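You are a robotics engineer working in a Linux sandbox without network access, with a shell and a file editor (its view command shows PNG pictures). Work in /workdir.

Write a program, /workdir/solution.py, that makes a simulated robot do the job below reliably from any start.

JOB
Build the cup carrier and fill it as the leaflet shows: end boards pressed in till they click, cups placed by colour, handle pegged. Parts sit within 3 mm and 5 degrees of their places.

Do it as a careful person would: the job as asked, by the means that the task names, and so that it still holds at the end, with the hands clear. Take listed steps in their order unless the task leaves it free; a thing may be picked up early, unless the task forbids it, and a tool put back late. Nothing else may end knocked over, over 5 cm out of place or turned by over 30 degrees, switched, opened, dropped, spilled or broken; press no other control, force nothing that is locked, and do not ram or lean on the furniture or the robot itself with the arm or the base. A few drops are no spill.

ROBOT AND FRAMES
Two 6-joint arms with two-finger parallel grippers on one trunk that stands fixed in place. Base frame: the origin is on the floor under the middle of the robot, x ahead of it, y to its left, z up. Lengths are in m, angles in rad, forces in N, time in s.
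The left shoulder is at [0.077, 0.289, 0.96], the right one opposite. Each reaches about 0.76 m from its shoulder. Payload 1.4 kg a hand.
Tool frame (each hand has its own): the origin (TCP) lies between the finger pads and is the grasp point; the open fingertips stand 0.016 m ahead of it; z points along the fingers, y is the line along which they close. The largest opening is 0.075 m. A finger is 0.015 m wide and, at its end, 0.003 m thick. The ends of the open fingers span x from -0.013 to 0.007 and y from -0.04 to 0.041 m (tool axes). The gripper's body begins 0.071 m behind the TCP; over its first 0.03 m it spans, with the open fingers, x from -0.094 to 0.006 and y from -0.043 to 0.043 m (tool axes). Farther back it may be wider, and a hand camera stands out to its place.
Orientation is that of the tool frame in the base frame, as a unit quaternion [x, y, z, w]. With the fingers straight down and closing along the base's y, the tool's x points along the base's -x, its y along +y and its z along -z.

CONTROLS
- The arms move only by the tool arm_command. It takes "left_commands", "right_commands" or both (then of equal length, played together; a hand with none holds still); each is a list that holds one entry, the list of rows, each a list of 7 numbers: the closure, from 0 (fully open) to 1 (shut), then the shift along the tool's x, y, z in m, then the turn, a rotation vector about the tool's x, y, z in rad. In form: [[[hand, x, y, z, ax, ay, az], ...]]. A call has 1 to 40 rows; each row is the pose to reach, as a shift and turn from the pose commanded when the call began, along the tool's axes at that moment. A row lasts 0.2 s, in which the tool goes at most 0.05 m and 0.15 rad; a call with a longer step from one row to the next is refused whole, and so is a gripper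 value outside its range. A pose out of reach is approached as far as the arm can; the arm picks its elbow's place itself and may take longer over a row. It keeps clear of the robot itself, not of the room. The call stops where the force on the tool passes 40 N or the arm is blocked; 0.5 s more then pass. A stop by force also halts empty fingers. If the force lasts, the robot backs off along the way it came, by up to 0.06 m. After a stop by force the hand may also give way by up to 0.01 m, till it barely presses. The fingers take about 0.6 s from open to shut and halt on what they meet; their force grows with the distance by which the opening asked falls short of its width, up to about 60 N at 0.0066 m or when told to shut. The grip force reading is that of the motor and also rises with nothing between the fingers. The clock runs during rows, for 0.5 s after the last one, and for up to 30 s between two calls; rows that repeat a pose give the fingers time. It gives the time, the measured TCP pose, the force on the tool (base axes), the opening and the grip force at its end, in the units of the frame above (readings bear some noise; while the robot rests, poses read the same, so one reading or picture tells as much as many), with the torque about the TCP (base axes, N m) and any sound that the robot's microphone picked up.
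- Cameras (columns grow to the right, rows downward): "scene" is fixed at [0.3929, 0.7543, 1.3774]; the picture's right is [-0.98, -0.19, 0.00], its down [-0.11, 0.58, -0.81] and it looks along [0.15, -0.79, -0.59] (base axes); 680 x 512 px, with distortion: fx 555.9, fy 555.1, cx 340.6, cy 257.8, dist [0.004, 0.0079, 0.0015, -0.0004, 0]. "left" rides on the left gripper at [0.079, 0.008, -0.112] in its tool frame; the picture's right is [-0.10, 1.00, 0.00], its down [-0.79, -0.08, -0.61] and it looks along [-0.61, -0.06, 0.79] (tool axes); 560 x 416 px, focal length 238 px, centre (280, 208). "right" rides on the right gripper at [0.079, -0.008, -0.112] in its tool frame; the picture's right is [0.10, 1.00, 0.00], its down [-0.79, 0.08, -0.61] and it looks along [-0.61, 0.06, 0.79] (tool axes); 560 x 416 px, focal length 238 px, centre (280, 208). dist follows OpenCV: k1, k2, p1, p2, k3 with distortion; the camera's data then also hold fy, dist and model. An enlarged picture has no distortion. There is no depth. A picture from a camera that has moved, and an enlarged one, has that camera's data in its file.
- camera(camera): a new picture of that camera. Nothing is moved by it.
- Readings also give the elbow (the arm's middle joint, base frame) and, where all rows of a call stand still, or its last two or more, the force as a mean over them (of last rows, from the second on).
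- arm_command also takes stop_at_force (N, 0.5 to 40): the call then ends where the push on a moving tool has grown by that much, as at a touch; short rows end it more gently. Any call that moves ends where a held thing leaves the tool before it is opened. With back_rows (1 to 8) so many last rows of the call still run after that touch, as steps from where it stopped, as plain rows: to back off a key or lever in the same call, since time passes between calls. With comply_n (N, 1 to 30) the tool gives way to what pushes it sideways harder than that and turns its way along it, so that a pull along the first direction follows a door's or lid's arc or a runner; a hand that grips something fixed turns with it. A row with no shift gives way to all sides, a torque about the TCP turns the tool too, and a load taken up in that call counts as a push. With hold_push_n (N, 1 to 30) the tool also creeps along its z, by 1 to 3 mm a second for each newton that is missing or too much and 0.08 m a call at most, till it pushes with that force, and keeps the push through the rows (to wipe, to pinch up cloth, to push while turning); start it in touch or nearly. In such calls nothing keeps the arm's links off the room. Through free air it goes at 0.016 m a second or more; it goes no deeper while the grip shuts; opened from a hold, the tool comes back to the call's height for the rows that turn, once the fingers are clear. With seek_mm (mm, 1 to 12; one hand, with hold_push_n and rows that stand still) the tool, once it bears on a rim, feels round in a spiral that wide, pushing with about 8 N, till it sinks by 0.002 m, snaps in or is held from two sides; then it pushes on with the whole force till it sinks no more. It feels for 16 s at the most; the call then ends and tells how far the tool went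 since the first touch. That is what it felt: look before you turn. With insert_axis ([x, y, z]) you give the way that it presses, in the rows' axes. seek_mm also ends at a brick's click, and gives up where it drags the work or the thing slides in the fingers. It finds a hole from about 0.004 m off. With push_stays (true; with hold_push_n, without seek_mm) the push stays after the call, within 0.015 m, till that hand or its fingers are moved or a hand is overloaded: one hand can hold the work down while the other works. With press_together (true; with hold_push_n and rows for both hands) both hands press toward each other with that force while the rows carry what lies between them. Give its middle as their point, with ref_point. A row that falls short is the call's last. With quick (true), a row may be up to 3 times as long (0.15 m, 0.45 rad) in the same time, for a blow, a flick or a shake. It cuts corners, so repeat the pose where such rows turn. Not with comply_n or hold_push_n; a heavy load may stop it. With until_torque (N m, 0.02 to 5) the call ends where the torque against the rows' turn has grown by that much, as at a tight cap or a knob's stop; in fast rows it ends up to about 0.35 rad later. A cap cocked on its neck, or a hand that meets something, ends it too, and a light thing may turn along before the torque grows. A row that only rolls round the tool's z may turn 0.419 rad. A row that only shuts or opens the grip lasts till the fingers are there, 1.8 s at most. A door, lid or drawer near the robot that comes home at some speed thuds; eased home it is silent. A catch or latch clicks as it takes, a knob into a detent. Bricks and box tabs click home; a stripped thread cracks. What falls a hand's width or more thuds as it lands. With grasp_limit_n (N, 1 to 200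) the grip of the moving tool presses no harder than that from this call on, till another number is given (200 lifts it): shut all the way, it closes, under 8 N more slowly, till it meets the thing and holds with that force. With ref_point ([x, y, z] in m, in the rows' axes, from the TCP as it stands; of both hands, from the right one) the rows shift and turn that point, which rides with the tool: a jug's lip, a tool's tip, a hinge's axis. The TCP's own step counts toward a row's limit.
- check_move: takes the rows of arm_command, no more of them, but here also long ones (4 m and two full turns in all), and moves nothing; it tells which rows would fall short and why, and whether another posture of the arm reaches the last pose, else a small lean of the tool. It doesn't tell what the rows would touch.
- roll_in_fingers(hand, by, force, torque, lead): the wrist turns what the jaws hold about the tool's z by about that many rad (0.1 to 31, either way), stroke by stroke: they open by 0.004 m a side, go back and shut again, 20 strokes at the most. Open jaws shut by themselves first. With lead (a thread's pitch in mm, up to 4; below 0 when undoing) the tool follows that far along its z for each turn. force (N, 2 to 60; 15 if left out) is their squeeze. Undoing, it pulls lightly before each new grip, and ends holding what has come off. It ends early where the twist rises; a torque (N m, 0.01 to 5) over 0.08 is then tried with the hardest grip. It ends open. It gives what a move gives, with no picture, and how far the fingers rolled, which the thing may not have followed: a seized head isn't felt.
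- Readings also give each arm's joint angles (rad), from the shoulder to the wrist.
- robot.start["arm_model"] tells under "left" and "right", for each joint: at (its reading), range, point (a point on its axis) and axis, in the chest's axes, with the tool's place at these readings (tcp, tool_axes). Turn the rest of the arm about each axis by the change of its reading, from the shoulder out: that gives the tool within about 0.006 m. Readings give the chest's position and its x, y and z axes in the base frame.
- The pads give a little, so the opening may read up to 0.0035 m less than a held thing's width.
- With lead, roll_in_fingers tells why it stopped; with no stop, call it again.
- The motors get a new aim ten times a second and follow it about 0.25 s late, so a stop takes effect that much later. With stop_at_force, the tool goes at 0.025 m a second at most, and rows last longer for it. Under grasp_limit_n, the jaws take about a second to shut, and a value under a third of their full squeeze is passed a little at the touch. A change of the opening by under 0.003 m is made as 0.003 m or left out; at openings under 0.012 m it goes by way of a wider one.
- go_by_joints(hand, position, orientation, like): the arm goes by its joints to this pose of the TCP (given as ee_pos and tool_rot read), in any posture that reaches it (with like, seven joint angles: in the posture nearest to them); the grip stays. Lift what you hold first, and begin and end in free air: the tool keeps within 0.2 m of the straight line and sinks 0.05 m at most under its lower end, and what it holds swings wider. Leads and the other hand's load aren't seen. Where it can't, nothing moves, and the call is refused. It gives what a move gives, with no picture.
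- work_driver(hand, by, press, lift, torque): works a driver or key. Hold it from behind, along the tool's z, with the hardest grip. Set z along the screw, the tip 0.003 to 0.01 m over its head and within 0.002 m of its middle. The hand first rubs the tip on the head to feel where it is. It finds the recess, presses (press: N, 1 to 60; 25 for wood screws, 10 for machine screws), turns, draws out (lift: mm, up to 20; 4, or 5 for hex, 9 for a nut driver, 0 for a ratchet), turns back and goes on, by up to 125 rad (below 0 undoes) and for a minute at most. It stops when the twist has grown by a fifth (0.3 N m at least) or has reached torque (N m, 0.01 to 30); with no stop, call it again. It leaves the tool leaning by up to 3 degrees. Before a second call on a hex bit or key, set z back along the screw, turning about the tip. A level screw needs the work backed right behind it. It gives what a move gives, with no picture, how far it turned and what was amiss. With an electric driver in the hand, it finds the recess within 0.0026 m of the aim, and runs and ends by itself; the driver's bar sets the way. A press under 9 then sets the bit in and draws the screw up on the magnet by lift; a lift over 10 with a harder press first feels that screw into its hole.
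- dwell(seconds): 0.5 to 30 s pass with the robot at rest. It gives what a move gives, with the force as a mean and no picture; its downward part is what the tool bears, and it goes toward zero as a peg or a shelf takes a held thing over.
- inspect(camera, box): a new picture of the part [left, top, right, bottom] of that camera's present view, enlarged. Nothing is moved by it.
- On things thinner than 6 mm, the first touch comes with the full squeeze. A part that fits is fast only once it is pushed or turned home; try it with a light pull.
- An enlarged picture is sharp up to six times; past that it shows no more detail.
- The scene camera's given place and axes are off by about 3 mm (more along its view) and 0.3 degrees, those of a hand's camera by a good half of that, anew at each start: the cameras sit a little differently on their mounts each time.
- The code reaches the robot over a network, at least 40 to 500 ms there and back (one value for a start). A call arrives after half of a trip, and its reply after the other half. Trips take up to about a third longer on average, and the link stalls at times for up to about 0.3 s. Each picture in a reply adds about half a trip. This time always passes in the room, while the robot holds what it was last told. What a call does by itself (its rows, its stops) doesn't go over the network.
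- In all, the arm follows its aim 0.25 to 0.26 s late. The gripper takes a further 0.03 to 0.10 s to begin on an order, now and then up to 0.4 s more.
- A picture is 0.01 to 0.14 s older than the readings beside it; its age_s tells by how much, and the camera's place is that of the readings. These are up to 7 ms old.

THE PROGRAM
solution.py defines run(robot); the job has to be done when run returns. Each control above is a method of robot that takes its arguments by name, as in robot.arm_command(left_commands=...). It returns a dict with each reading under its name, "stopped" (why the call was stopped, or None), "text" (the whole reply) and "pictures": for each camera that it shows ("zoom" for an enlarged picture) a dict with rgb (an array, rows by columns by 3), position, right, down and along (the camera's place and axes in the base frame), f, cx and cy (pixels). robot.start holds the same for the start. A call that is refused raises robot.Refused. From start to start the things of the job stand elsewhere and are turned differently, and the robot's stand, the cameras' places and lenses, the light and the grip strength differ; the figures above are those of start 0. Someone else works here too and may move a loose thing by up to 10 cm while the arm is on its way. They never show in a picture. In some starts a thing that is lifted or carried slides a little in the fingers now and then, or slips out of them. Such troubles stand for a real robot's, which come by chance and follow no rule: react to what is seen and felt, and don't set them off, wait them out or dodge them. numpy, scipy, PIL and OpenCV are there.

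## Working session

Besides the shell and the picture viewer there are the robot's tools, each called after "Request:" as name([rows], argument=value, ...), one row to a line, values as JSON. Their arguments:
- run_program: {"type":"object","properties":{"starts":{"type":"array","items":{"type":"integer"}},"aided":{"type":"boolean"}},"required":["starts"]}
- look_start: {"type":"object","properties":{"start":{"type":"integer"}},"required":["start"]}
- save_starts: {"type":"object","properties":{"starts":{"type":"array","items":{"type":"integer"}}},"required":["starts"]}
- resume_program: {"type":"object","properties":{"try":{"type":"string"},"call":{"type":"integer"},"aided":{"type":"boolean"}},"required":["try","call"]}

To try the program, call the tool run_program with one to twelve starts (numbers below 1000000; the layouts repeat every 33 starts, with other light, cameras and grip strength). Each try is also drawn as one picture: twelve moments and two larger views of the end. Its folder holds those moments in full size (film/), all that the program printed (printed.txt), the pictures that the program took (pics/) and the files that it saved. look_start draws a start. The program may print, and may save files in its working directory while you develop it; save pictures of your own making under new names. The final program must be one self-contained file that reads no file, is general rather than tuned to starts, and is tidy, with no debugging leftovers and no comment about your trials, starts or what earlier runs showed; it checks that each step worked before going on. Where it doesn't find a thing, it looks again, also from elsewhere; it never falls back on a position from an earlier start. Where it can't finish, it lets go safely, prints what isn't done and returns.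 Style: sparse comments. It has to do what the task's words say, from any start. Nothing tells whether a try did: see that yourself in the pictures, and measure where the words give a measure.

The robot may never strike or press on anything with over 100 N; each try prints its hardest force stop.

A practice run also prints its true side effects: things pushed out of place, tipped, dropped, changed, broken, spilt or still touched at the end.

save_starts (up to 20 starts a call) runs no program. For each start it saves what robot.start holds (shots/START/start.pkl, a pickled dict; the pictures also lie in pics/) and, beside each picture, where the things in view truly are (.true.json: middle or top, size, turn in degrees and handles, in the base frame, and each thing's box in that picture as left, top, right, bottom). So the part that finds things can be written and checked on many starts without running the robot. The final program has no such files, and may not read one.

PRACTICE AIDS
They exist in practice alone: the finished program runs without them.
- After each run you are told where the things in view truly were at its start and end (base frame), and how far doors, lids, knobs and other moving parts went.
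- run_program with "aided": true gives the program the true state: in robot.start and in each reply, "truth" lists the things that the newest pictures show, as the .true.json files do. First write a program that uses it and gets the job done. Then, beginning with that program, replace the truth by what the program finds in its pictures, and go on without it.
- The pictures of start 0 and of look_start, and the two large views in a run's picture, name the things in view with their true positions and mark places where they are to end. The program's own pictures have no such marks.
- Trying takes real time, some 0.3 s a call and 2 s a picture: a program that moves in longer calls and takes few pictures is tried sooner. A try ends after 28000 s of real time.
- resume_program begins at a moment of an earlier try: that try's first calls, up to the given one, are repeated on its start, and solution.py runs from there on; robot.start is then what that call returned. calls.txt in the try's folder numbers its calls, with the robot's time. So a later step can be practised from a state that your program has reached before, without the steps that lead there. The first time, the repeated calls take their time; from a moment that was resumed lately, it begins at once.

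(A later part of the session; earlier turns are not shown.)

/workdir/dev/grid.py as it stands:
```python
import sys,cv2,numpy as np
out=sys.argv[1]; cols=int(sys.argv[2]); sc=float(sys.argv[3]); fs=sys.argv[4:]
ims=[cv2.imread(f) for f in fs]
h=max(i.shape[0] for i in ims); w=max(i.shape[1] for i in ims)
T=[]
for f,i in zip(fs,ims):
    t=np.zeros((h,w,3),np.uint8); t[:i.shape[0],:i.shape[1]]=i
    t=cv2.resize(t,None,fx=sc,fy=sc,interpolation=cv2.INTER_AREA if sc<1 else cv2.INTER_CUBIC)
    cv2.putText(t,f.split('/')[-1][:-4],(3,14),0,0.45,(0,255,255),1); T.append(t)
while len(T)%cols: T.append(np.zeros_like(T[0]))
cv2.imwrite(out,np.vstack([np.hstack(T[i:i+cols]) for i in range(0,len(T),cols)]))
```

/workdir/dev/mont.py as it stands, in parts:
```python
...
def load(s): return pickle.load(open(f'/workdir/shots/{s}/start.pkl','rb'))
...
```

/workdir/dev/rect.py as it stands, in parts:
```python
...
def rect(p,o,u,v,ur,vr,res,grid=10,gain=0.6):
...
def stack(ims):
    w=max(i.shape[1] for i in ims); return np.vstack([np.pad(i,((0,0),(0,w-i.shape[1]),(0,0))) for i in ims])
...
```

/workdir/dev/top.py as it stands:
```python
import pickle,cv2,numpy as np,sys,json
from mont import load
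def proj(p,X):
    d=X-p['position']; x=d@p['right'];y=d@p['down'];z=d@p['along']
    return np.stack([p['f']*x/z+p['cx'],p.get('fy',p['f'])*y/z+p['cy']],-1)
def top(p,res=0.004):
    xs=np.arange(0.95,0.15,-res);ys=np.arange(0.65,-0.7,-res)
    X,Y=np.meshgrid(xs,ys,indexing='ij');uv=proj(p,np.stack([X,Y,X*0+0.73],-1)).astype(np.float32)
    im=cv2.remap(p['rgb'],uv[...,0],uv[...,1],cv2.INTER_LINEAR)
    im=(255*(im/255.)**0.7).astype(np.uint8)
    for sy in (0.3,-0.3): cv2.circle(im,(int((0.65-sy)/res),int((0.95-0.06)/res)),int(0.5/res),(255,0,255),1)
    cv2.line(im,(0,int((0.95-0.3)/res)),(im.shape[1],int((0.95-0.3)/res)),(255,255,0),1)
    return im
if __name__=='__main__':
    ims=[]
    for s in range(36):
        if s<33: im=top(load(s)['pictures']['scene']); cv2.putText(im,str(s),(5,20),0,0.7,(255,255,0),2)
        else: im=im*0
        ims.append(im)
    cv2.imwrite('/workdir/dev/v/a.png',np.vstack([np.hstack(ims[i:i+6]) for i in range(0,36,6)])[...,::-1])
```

View /workdir/dev/v/b.png

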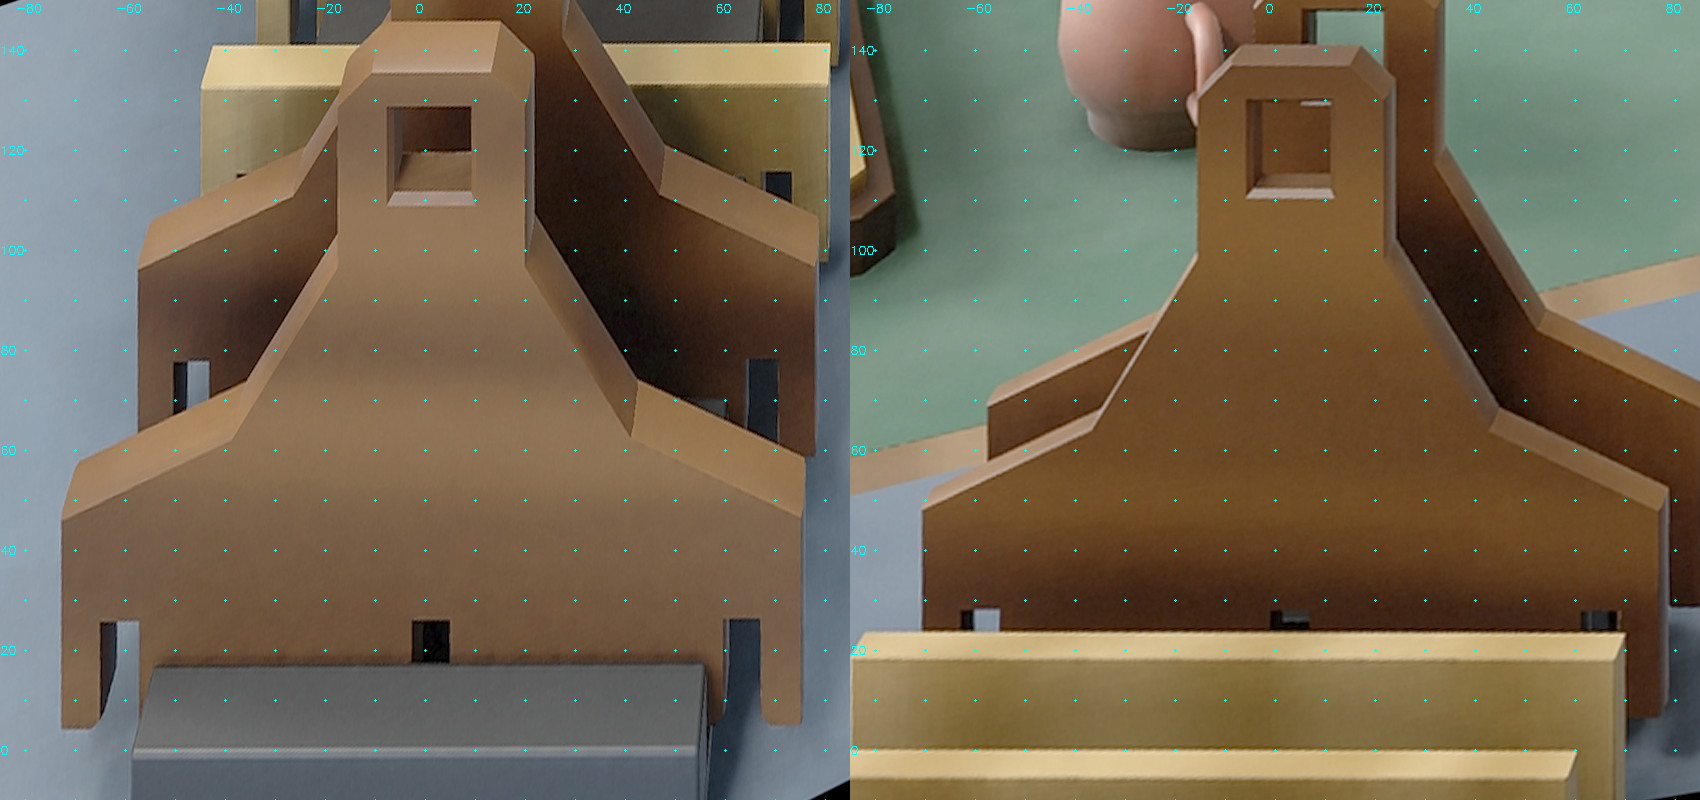

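```bash
cd /workdir
cat > dev/k.py <<'E'
import numpy as np
from scipy.spatial.transform import Rotation as Rot
np.set_printoptions(precision=4,suppress=True,linewidth=170)
def pose(p=(0,0,0),r=None):
    T=np.eye(4);T[:3,3]=p
    if r is not None:T[:3,:3]=r if np.ndim(r)==2 else Rot.from_rotvec(r).as_matrix()
    return T
inv=np.linalg.inv
def rv(T): return Rot.from_matrix(T[:3,:3]).as_rotvec()
def log(T): return np.r_[T[:3,3],rv(T)]
DOWN=np.diag([-1.,1,-1])
class Kin:
    def __init__(s,side):
        g=1 if side=='left' else -1; y=.3*g
        s.P=np.array([[.06,y,.96],[.08,y,.96],[.08,y,1.224],[.325,y,1.284],[.325,y,1.21],[.325,y,1.21]])
        s.A=np.array([[0,0,-g],[0,1,0],[0,1,0],[0,1,0],[g,0,0],[0,0,g]],float)
        s.q0=np.array([0,0,np.pi/2,np.pi/2,np.pi/2,0]); s.T0=pose([.281,y,1.0437],DOWN)
        s.lo=np.array([-2.583,-1.536,.035,-1.536,.035,-2.059]);s.hi=np.array([3.019,2.059,3.054,1.536,3.107,2.059])
    def fk(s,q,jac=False):
        T=np.eye(4);Z=[];O=[]
        for p,a,d in zip(s.P,s.A,q-s.q0):
            Z.append(T[:3,:3]@a);O.append(T[:3,:3]@p+T[:3,3])
            R=Rot.from_rotvec(a*d).as_matrix();T=T@pose(p-R@p,R)
        T=T@s.T0
        if not jac:return T
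        Z=np.array(Z);return T,np.r_[np.cross(Z,T[:3,3]-np.array(O)).T,Z.T]
    def ik(s,T,q):
        q=np.array(q,float)
        for i in range(30):
            F,J=s.fk(q,True);e=np.r_[T[:3,3]-F[:3,3],rv(T@inv(F))]
            if np.abs(e).max()<1e-7:break
            d=np.linalg.solve(J.T@J+1e-6*np.eye(6),J.T@e);q+=d*min(1,.4/np.abs(d).max())
        return q
def readT(r,h): return pose(r[h+'_ee_pos'],Rot.from_quat(r[h+'_tool_rot']).as_matrix())
def readq(r,h): return np.delete(r[h+'_joint angles'],2)
class Arm:
    def __init__(s,robot,h):
        s.robot=robot;s.h=h;s.k=Kin(h);s.r=robot.start;s.cmd=readT(s.r,h);s.g=0
    def go(s,T):
        s.r=s.robot.go_by_joints(hand=s.h,position=T[:3,3].tolist(),orientation=Rot.from_matrix(T[:3,:3]).as_quat().tolist());s.cmd=T.copy();return s.r
    def rows(s,Ts,g=None,**k):
        if g is not None:s.g=g
        rows=[[float(s.g)]+log(inv(s.cmd)@T).tolist() for T in Ts]
        s.r=s.robot.arm_command(**{s.h+'_commands':[rows]},**k);s.cmd=Ts[-1].copy()
        if s.r['stopped']:print('stopped',s.r['stopped'])
        return s.r
    def line(s,T,g=None,step=.03,turn=.1,hold=0,**k):
        d=log(inv(s.cmd)@T);n=int(max(np.linalg.norm(d[:3])/step,np.linalg.norm(d[3:])/turn))+1
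        return s.rows([s.cmd@pose(d[:3]*i/n,d[3:]*i/n) for i in range(1,n+1)]+[T]*hold,g,**k)
def down(p,yaw=0,lean=0): return pose(p,Rot.from_rotvec([0,0,yaw]).as_matrix()@Rot.from_rotvec([0,-lean,0]).as_matrix()@DOWN)
def proj(p,X):
    d=X-p['position']; x=d@p['right'];y=d@p['down'];z=d@p['along']
    return np.stack([p['f']*x/z+p['cx'],p.get('fy',p['f'])*y/z+p['cy']],-1)
def zoom(robot,cam,p,X,w):
    c=proj(p,np.array(X));z=(X-p['position'])@p['along'];H,W=p['rgb'].shape[:2];w=max(w*p['f']/z/2,W/12);h=w*H/W
    return robot.inspect(camera=cam,box=[int(max(c[0]-w,0)),int(max(c[1]-h,0)),int(min(c[0]+w,W)),int(min(c[1]+h,H))])['pictures']['zoom']
E
cat > solution.py <<'E'
import sys; sys.path.insert(0,'/workdir/dev')
from k import *
import pickle
def run(robot):
    L=Arm(robot,'left');R=Arm(robot,'right');out={}
    sc=robot.start['pictures']['scene']
    L.go(down([.3,.3,1.0]))
    R.go(down([.4,-.25,.95]))
    for g in (0,1):
      for nm,yaw in (('side',0),('front',1.5)):
        T=down([.38,-.22,.95],yaw-0.55);R.line(T,g,hold=4)
        out[f'grip{g}{nm}']=(R.r,zoom(robot,'scene',sc,T[:3,3]+[0,0,.05],.26))
      out[f'own{g}']=(R.r,robot.camera(camera='right')['pictures']['right'])
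    T=down([.38,-.22,.95],-.55);R.line(T,0)
    out['arm']=(R.r,robot.camera(camera='scene')['pictures']['scene'])
    R.go(down([.25,-.45,1.0]))
    tr=robot.start['truth']
    ls=[t for t in tr if t['name']=='long slat'][-1]; yaw=np.radians(ls['yaw']); c=np.array(ls['centre']); n=np.array([-np.sin(yaw),np.cos(yaw),0])
    for nm,i,z in (('long',0,.782),('cross',3,.776),('end',5,.868)):
        p=c+n*.036*i;p[2]=z
        T=down(p,yaw,.2);U=pose([0,0,.05])@T
        L.go(pose([0,0,.12 if i<5 else .06])@T);L.line(U,.55,hold=3)
        pic=robot.camera(camera='left')['pictures']['left'];out[nm+'pre']=(L.r,pic)
        L.line(T,step=.01);out[nm+'at']=(L.r,robot.camera(camera='left')['pictures']['left'])
        L.line(T,1,hold=4);print(nm,L.r['left_grip_width'],L.r['left_gripper_force'])
        L.line(pose([0,0,.07])@T,step=.015)
        out[nm+'own']=(L.r,robot.camera(camera='left')['pictures']['left'])
        S=down([.36,.0,.90 if i<5 else .96],-.45,.2);L.line(pose([0,0,S[2,3]-z])@T);L.line(S)
        out[nm+'show']=(L.r,zoom(robot,'scene',sc,S[:3,3]-[0,0,.02 if i<5 else .07],.25))
        out[nm+'show2']=(L.r,zoom(robot,'scene',sc,S[:3,3]-[.04,-.02,.02 if i<5 else .11],.1))
        L.line(pose([0,0,S[2,3]-z])@T);L.line(pose([0,0,.04])@T);L.line(T,step=.005);print(L.r['left_ee_pos'],T[:3,3],L.r['left_ft_force'])
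        L.line(T,.55,hold=3);L.line(pose([0,0,.08 if i==5 else .15])@T)
    pickle.dump(out,open('z.pkl','wb'))
E
```

```text
(no output)
```

Request:
run_program(starts=[8], aided=true)

```text
start 8: the program ran to its end; ended at 112 s after 66 calls; force stops 0; side effects: none; picture: runs/007_start8/film.png
truly, at the start (base frame, m): carrier base middle [0.472, 0.02, 0.737], turned -163.0 degrees; long slat middle [0.475, 0.246, 0.761], turned -13.0 degrees; long slat middle [0.467, 0.211, 0.761], turned -13.0 degrees; long slat middle [0.459, 0.176, 0.761], turned -13.0 degrees; cross slat middle [0.49, 0.316, 0.757], turned -103.0 degrees; cross slat middle [0.482, 0.281, 0.757], turned -103.0 degrees; tall tea cup middle [0.314, -0.148, 0.766], turned 70.0 degrees; tall tea cup middle [0.365, -0.255, 0.766], turned -71.0 degrees; tall tea cup middle [0.285, -0.269, 0.766], turned -104.0 degrees; tall tea cup middle [0.554, -0.191, 0.766], turned -88.0 degrees; tall tea cup middle [0.481, -0.21, 0.766], turned 10.0 degrees; tall tea cup middle [0.532, -0.365, 0.766], turned 175.0 degrees; handle bar middle [0.602, -0.292, 0.738], turned -90.0 degrees; handle peg middle [0.306, -0.326, 0.737], turned -102.0 degrees; handle peg middle [0.383, -0.412, 0.761], turned 10.0 degrees; end board middle [0.506, 0.386, 0.805], turned -103.0 degrees
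truly, at the end (base frame, m): carrier base middle [0.472, 0.02, 0.737], turned -163.0 degrees; long slat middle [0.475, 0.247, 0.761], turned -12.0 degrees; long slat middle [0.468, 0.212, 0.761], turned -12.0 degrees; long slat middle [0.454, 0.178, 0.761], turned -13.0 degrees; cross slat middle [0.491, 0.318, 0.757], turned -102.0 degrees; cross slat middle [0.485, 0.296, 0.769], turned -102.0 degrees; tall tea cup middle [0.314, -0.148, 0.766], turned 70.0 degrees; tall tea cup middle [0.365, -0.255, 0.766], turned -71.0 degrees; tall tea cup middle [0.285, -0.269, 0.766], turned -104.0 degrees; tall tea cup middle [0.554, -0.191, 0.766], turned -88.0 degrees; tall tea cup middle [0.481, -0.21, 0.766], turned 10.0 degrees; tall tea cup middle [0.532, -0.365, 0.766], turned 175.0 degrees; handle bar middle [0.602, -0.292, 0.738], turned -90.0 degrees; handle peg middle [0.306, -0.326, 0.737], turned -102.0 degrees; handle peg middle [0.383, -0.412, 0.761], turned 10.0 degrees; end board middle [0.507, 0.39, 0.805], turned -102.0 degrees
long 0.005 59.9
[0.4609, 0.1736, 0.8088] [0.459 0.176 0.782] [-0.5, -0.4, 12.9]
cross 0.0069 60.5
[0.486, 0.2807, 0.8037] [0.4833 0.2812 0.776 ] [-1.8, -0.4, 11.0]
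end 0.0073 59.7
[0.4988, 0.3511, 0.8952] [0.4995 0.3514 0.868 ] [0.2, 0.6, 12.5]
```

```bash
ls /workdir/runs/*8/pics/*.png | tail -24
```

```text
/workdir/runs/007_start8/pics/000_right.png
/workdir/runs/007_start8/pics/000_scene.png
/workdir/runs/007_start8/pics/005_zoom.png
/workdir/runs/007_start8/pics/008_zoom.png
/workdir/runs/007_start8/pics/009_right.png
/workdir/runs/007_start8/pics/012_zoom.png
/workdir/runs/007_start8/pics/015_zoom.png
/workdir/runs/007_start8/pics/016_right.png
/workdir/runs/007_start8/pics/019_scene.png
/workdir/runs/007_start8/pics/024_left.png
/workdir/runs/007_start8/pics/026_left.png
/workdir/runs/007_start8/pics/030_left.png
/workdir/runs/007_start8/pics/034_zoom.png
/workdir/runs/007_start8/pics/035_zoom.png
/workdir/runs/007_start8/pics/045_left.png
/workdir/runs/007_start8/pics/047_left.png
/workdir/runs/007_start8/pics/051_left.png
/workdir/runs/007_start8/pics/055_zoom.png
/workdir/runs/007_start8/pics/056_zoom.png
/workdir/runs/007_start8/pics/066_left.png
/workdir/runs/007_start8/pics/069_left.png
/workdir/runs/007_start8/pics/072_left.png
/workdir/runs/007_start8/pics/076_zoom.png
/workdir/runs/007_start8/pics/077_zoom.png
```

```bash
cd /workdir/runs/007_start8/pics; python3 ../../../dev/grid.py ../../../dev/v/a.png 4 0.75 005_zoom.png 008_zoom.png 012_zoom.png 015_zoom.png 009_right.png 016_right.png 019_scene.png 026_left.png 030_left.png 051_left.png 069_left.png 072_left.png; python3 ../../../dev/grid.py ../../../dev/v/b.png 3 1 034_zoom.png 055_zoom.png 076_zoom.png 035_zoom.png 056_zoom.png 077_zoom.png
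```

```text
(no output)
```

View /workdir/dev/v/a.png

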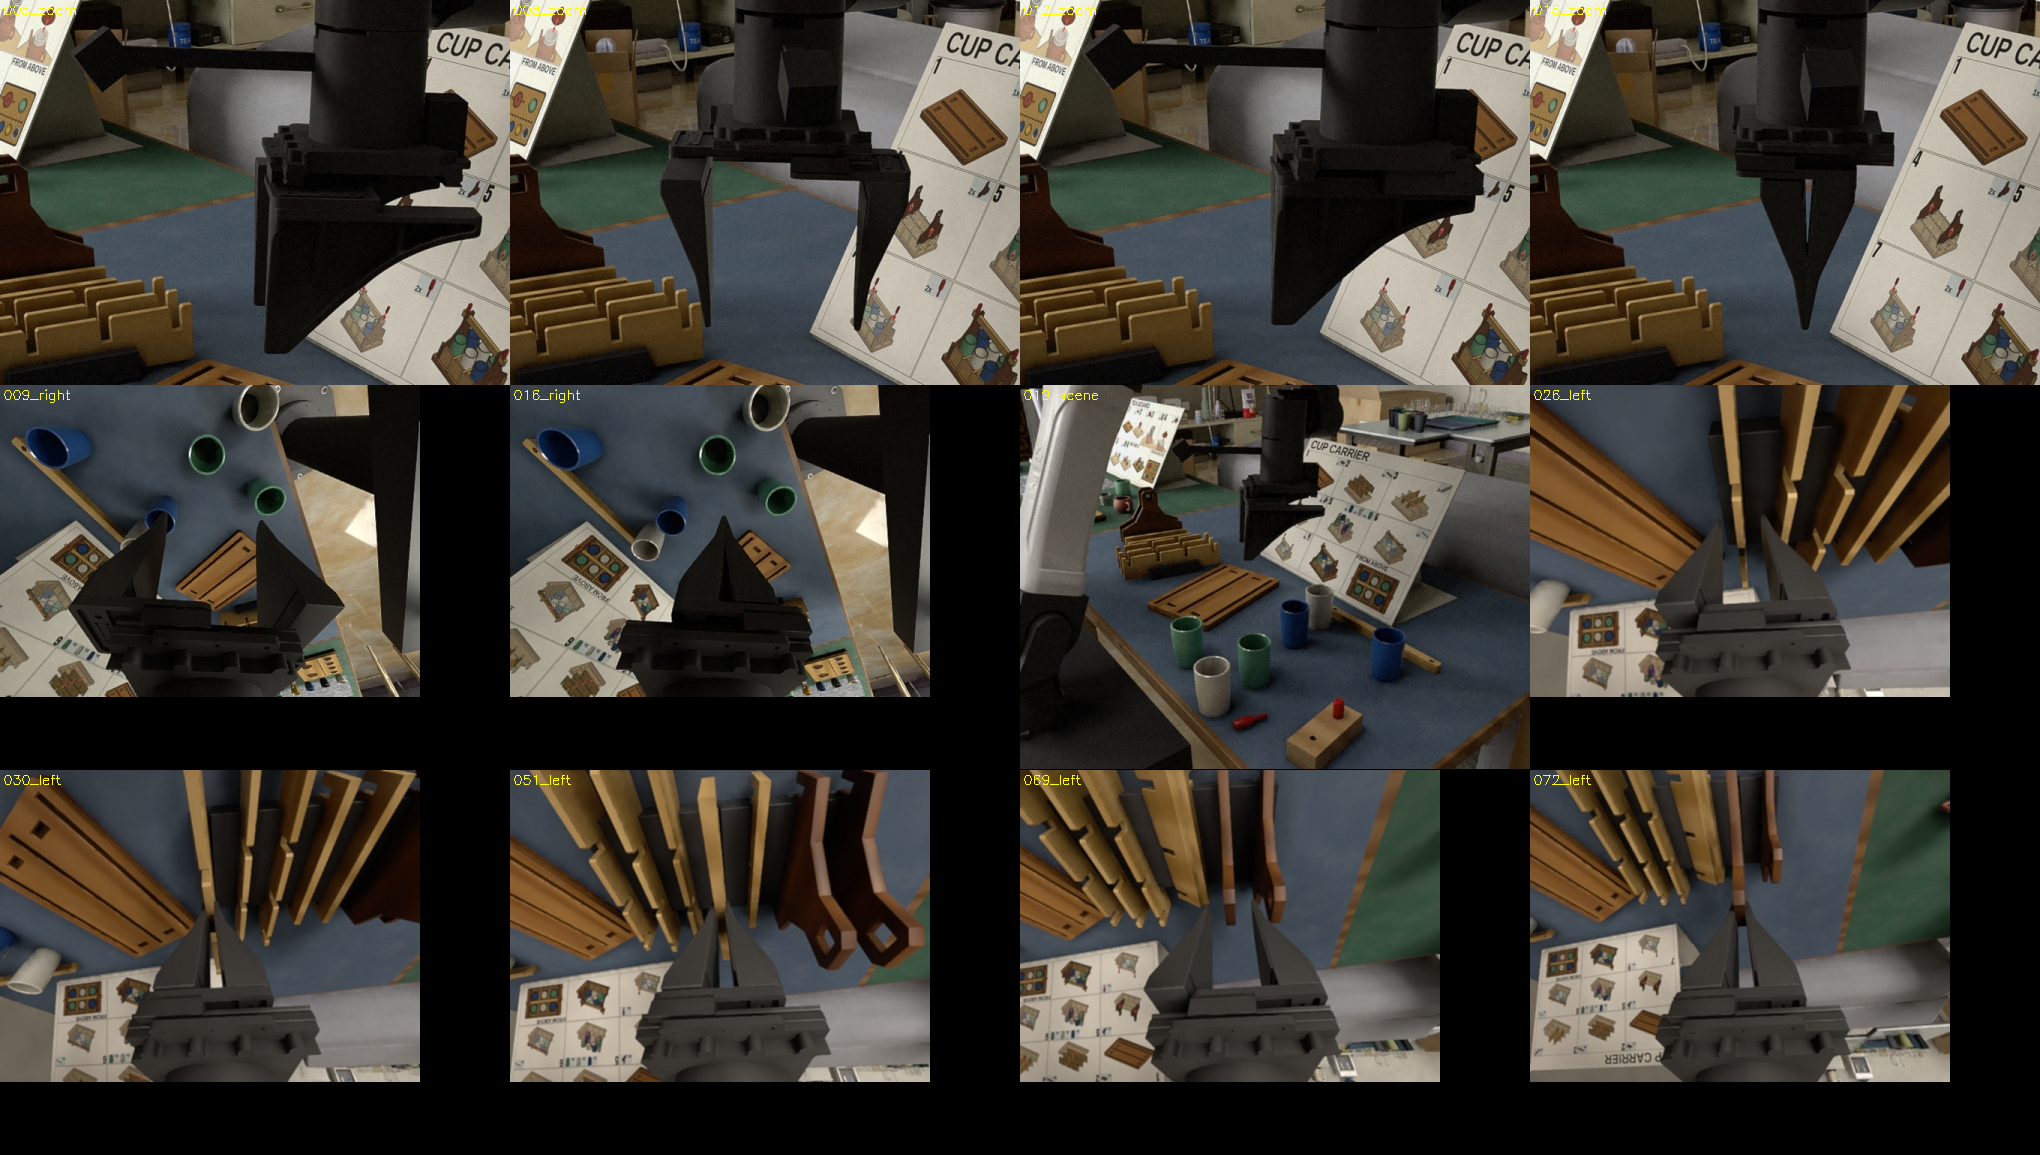

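View /workdir/dev/v/b.png

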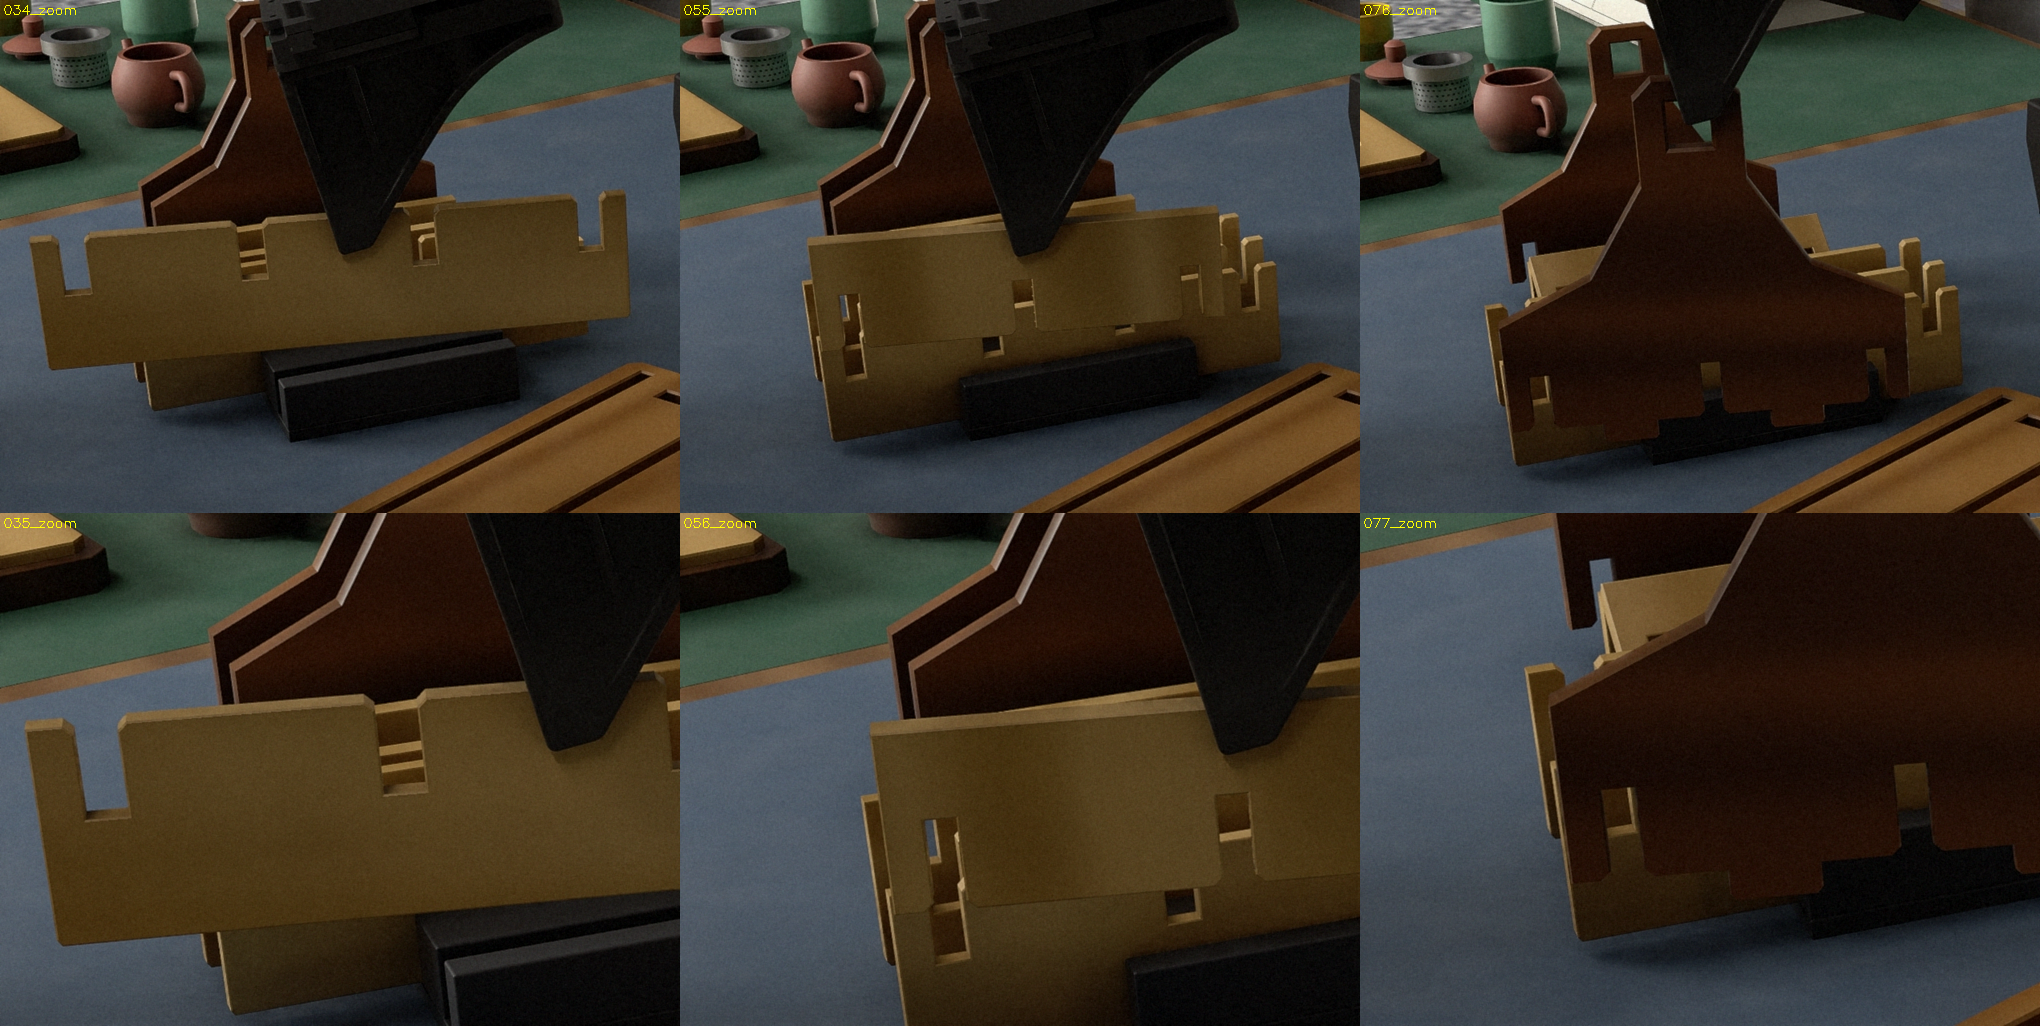

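```bash
cd /workdir/dev; python3 - <<'E'
from rect import *
from k import *
Z=pickle.load(open('../runs/007_start8/z.pkl','rb'))
r,p=Z['grip1side'];T=readT(r,'right')
a=rect(p,T[:3,3],-T[:3,0],-T[:3,2],(-125,110),(-30,170),0.4,gain=.4)
r,p=Z['grip0front'];T=readT(r,'right')
b=rect(p,T[:3,3],T[:3,1],-T[:3,2],(-90,90),(-30,170),0.4,gain=.4)
r,p=Z['grip1front'];T=readT(r,'right')
c=rect(p,T[:3,3],T[:3,1],-T[:3,2],(-70,70),(-30,170),0.4,gain=.4)
r,p=Z['endshow2'];T=readT(r,'left')@pose(r=[0,-.2,0])
d=rect(p,T[:3,3],-T[:3,0],-T[:3,2],(-90,45),(-145,-80),0.1,gain=.45)
cv2.imwrite('v/a.png',stack([np.hstack([a,b,c]),d])[...,::-1])
E
```

```text
(no output)
```

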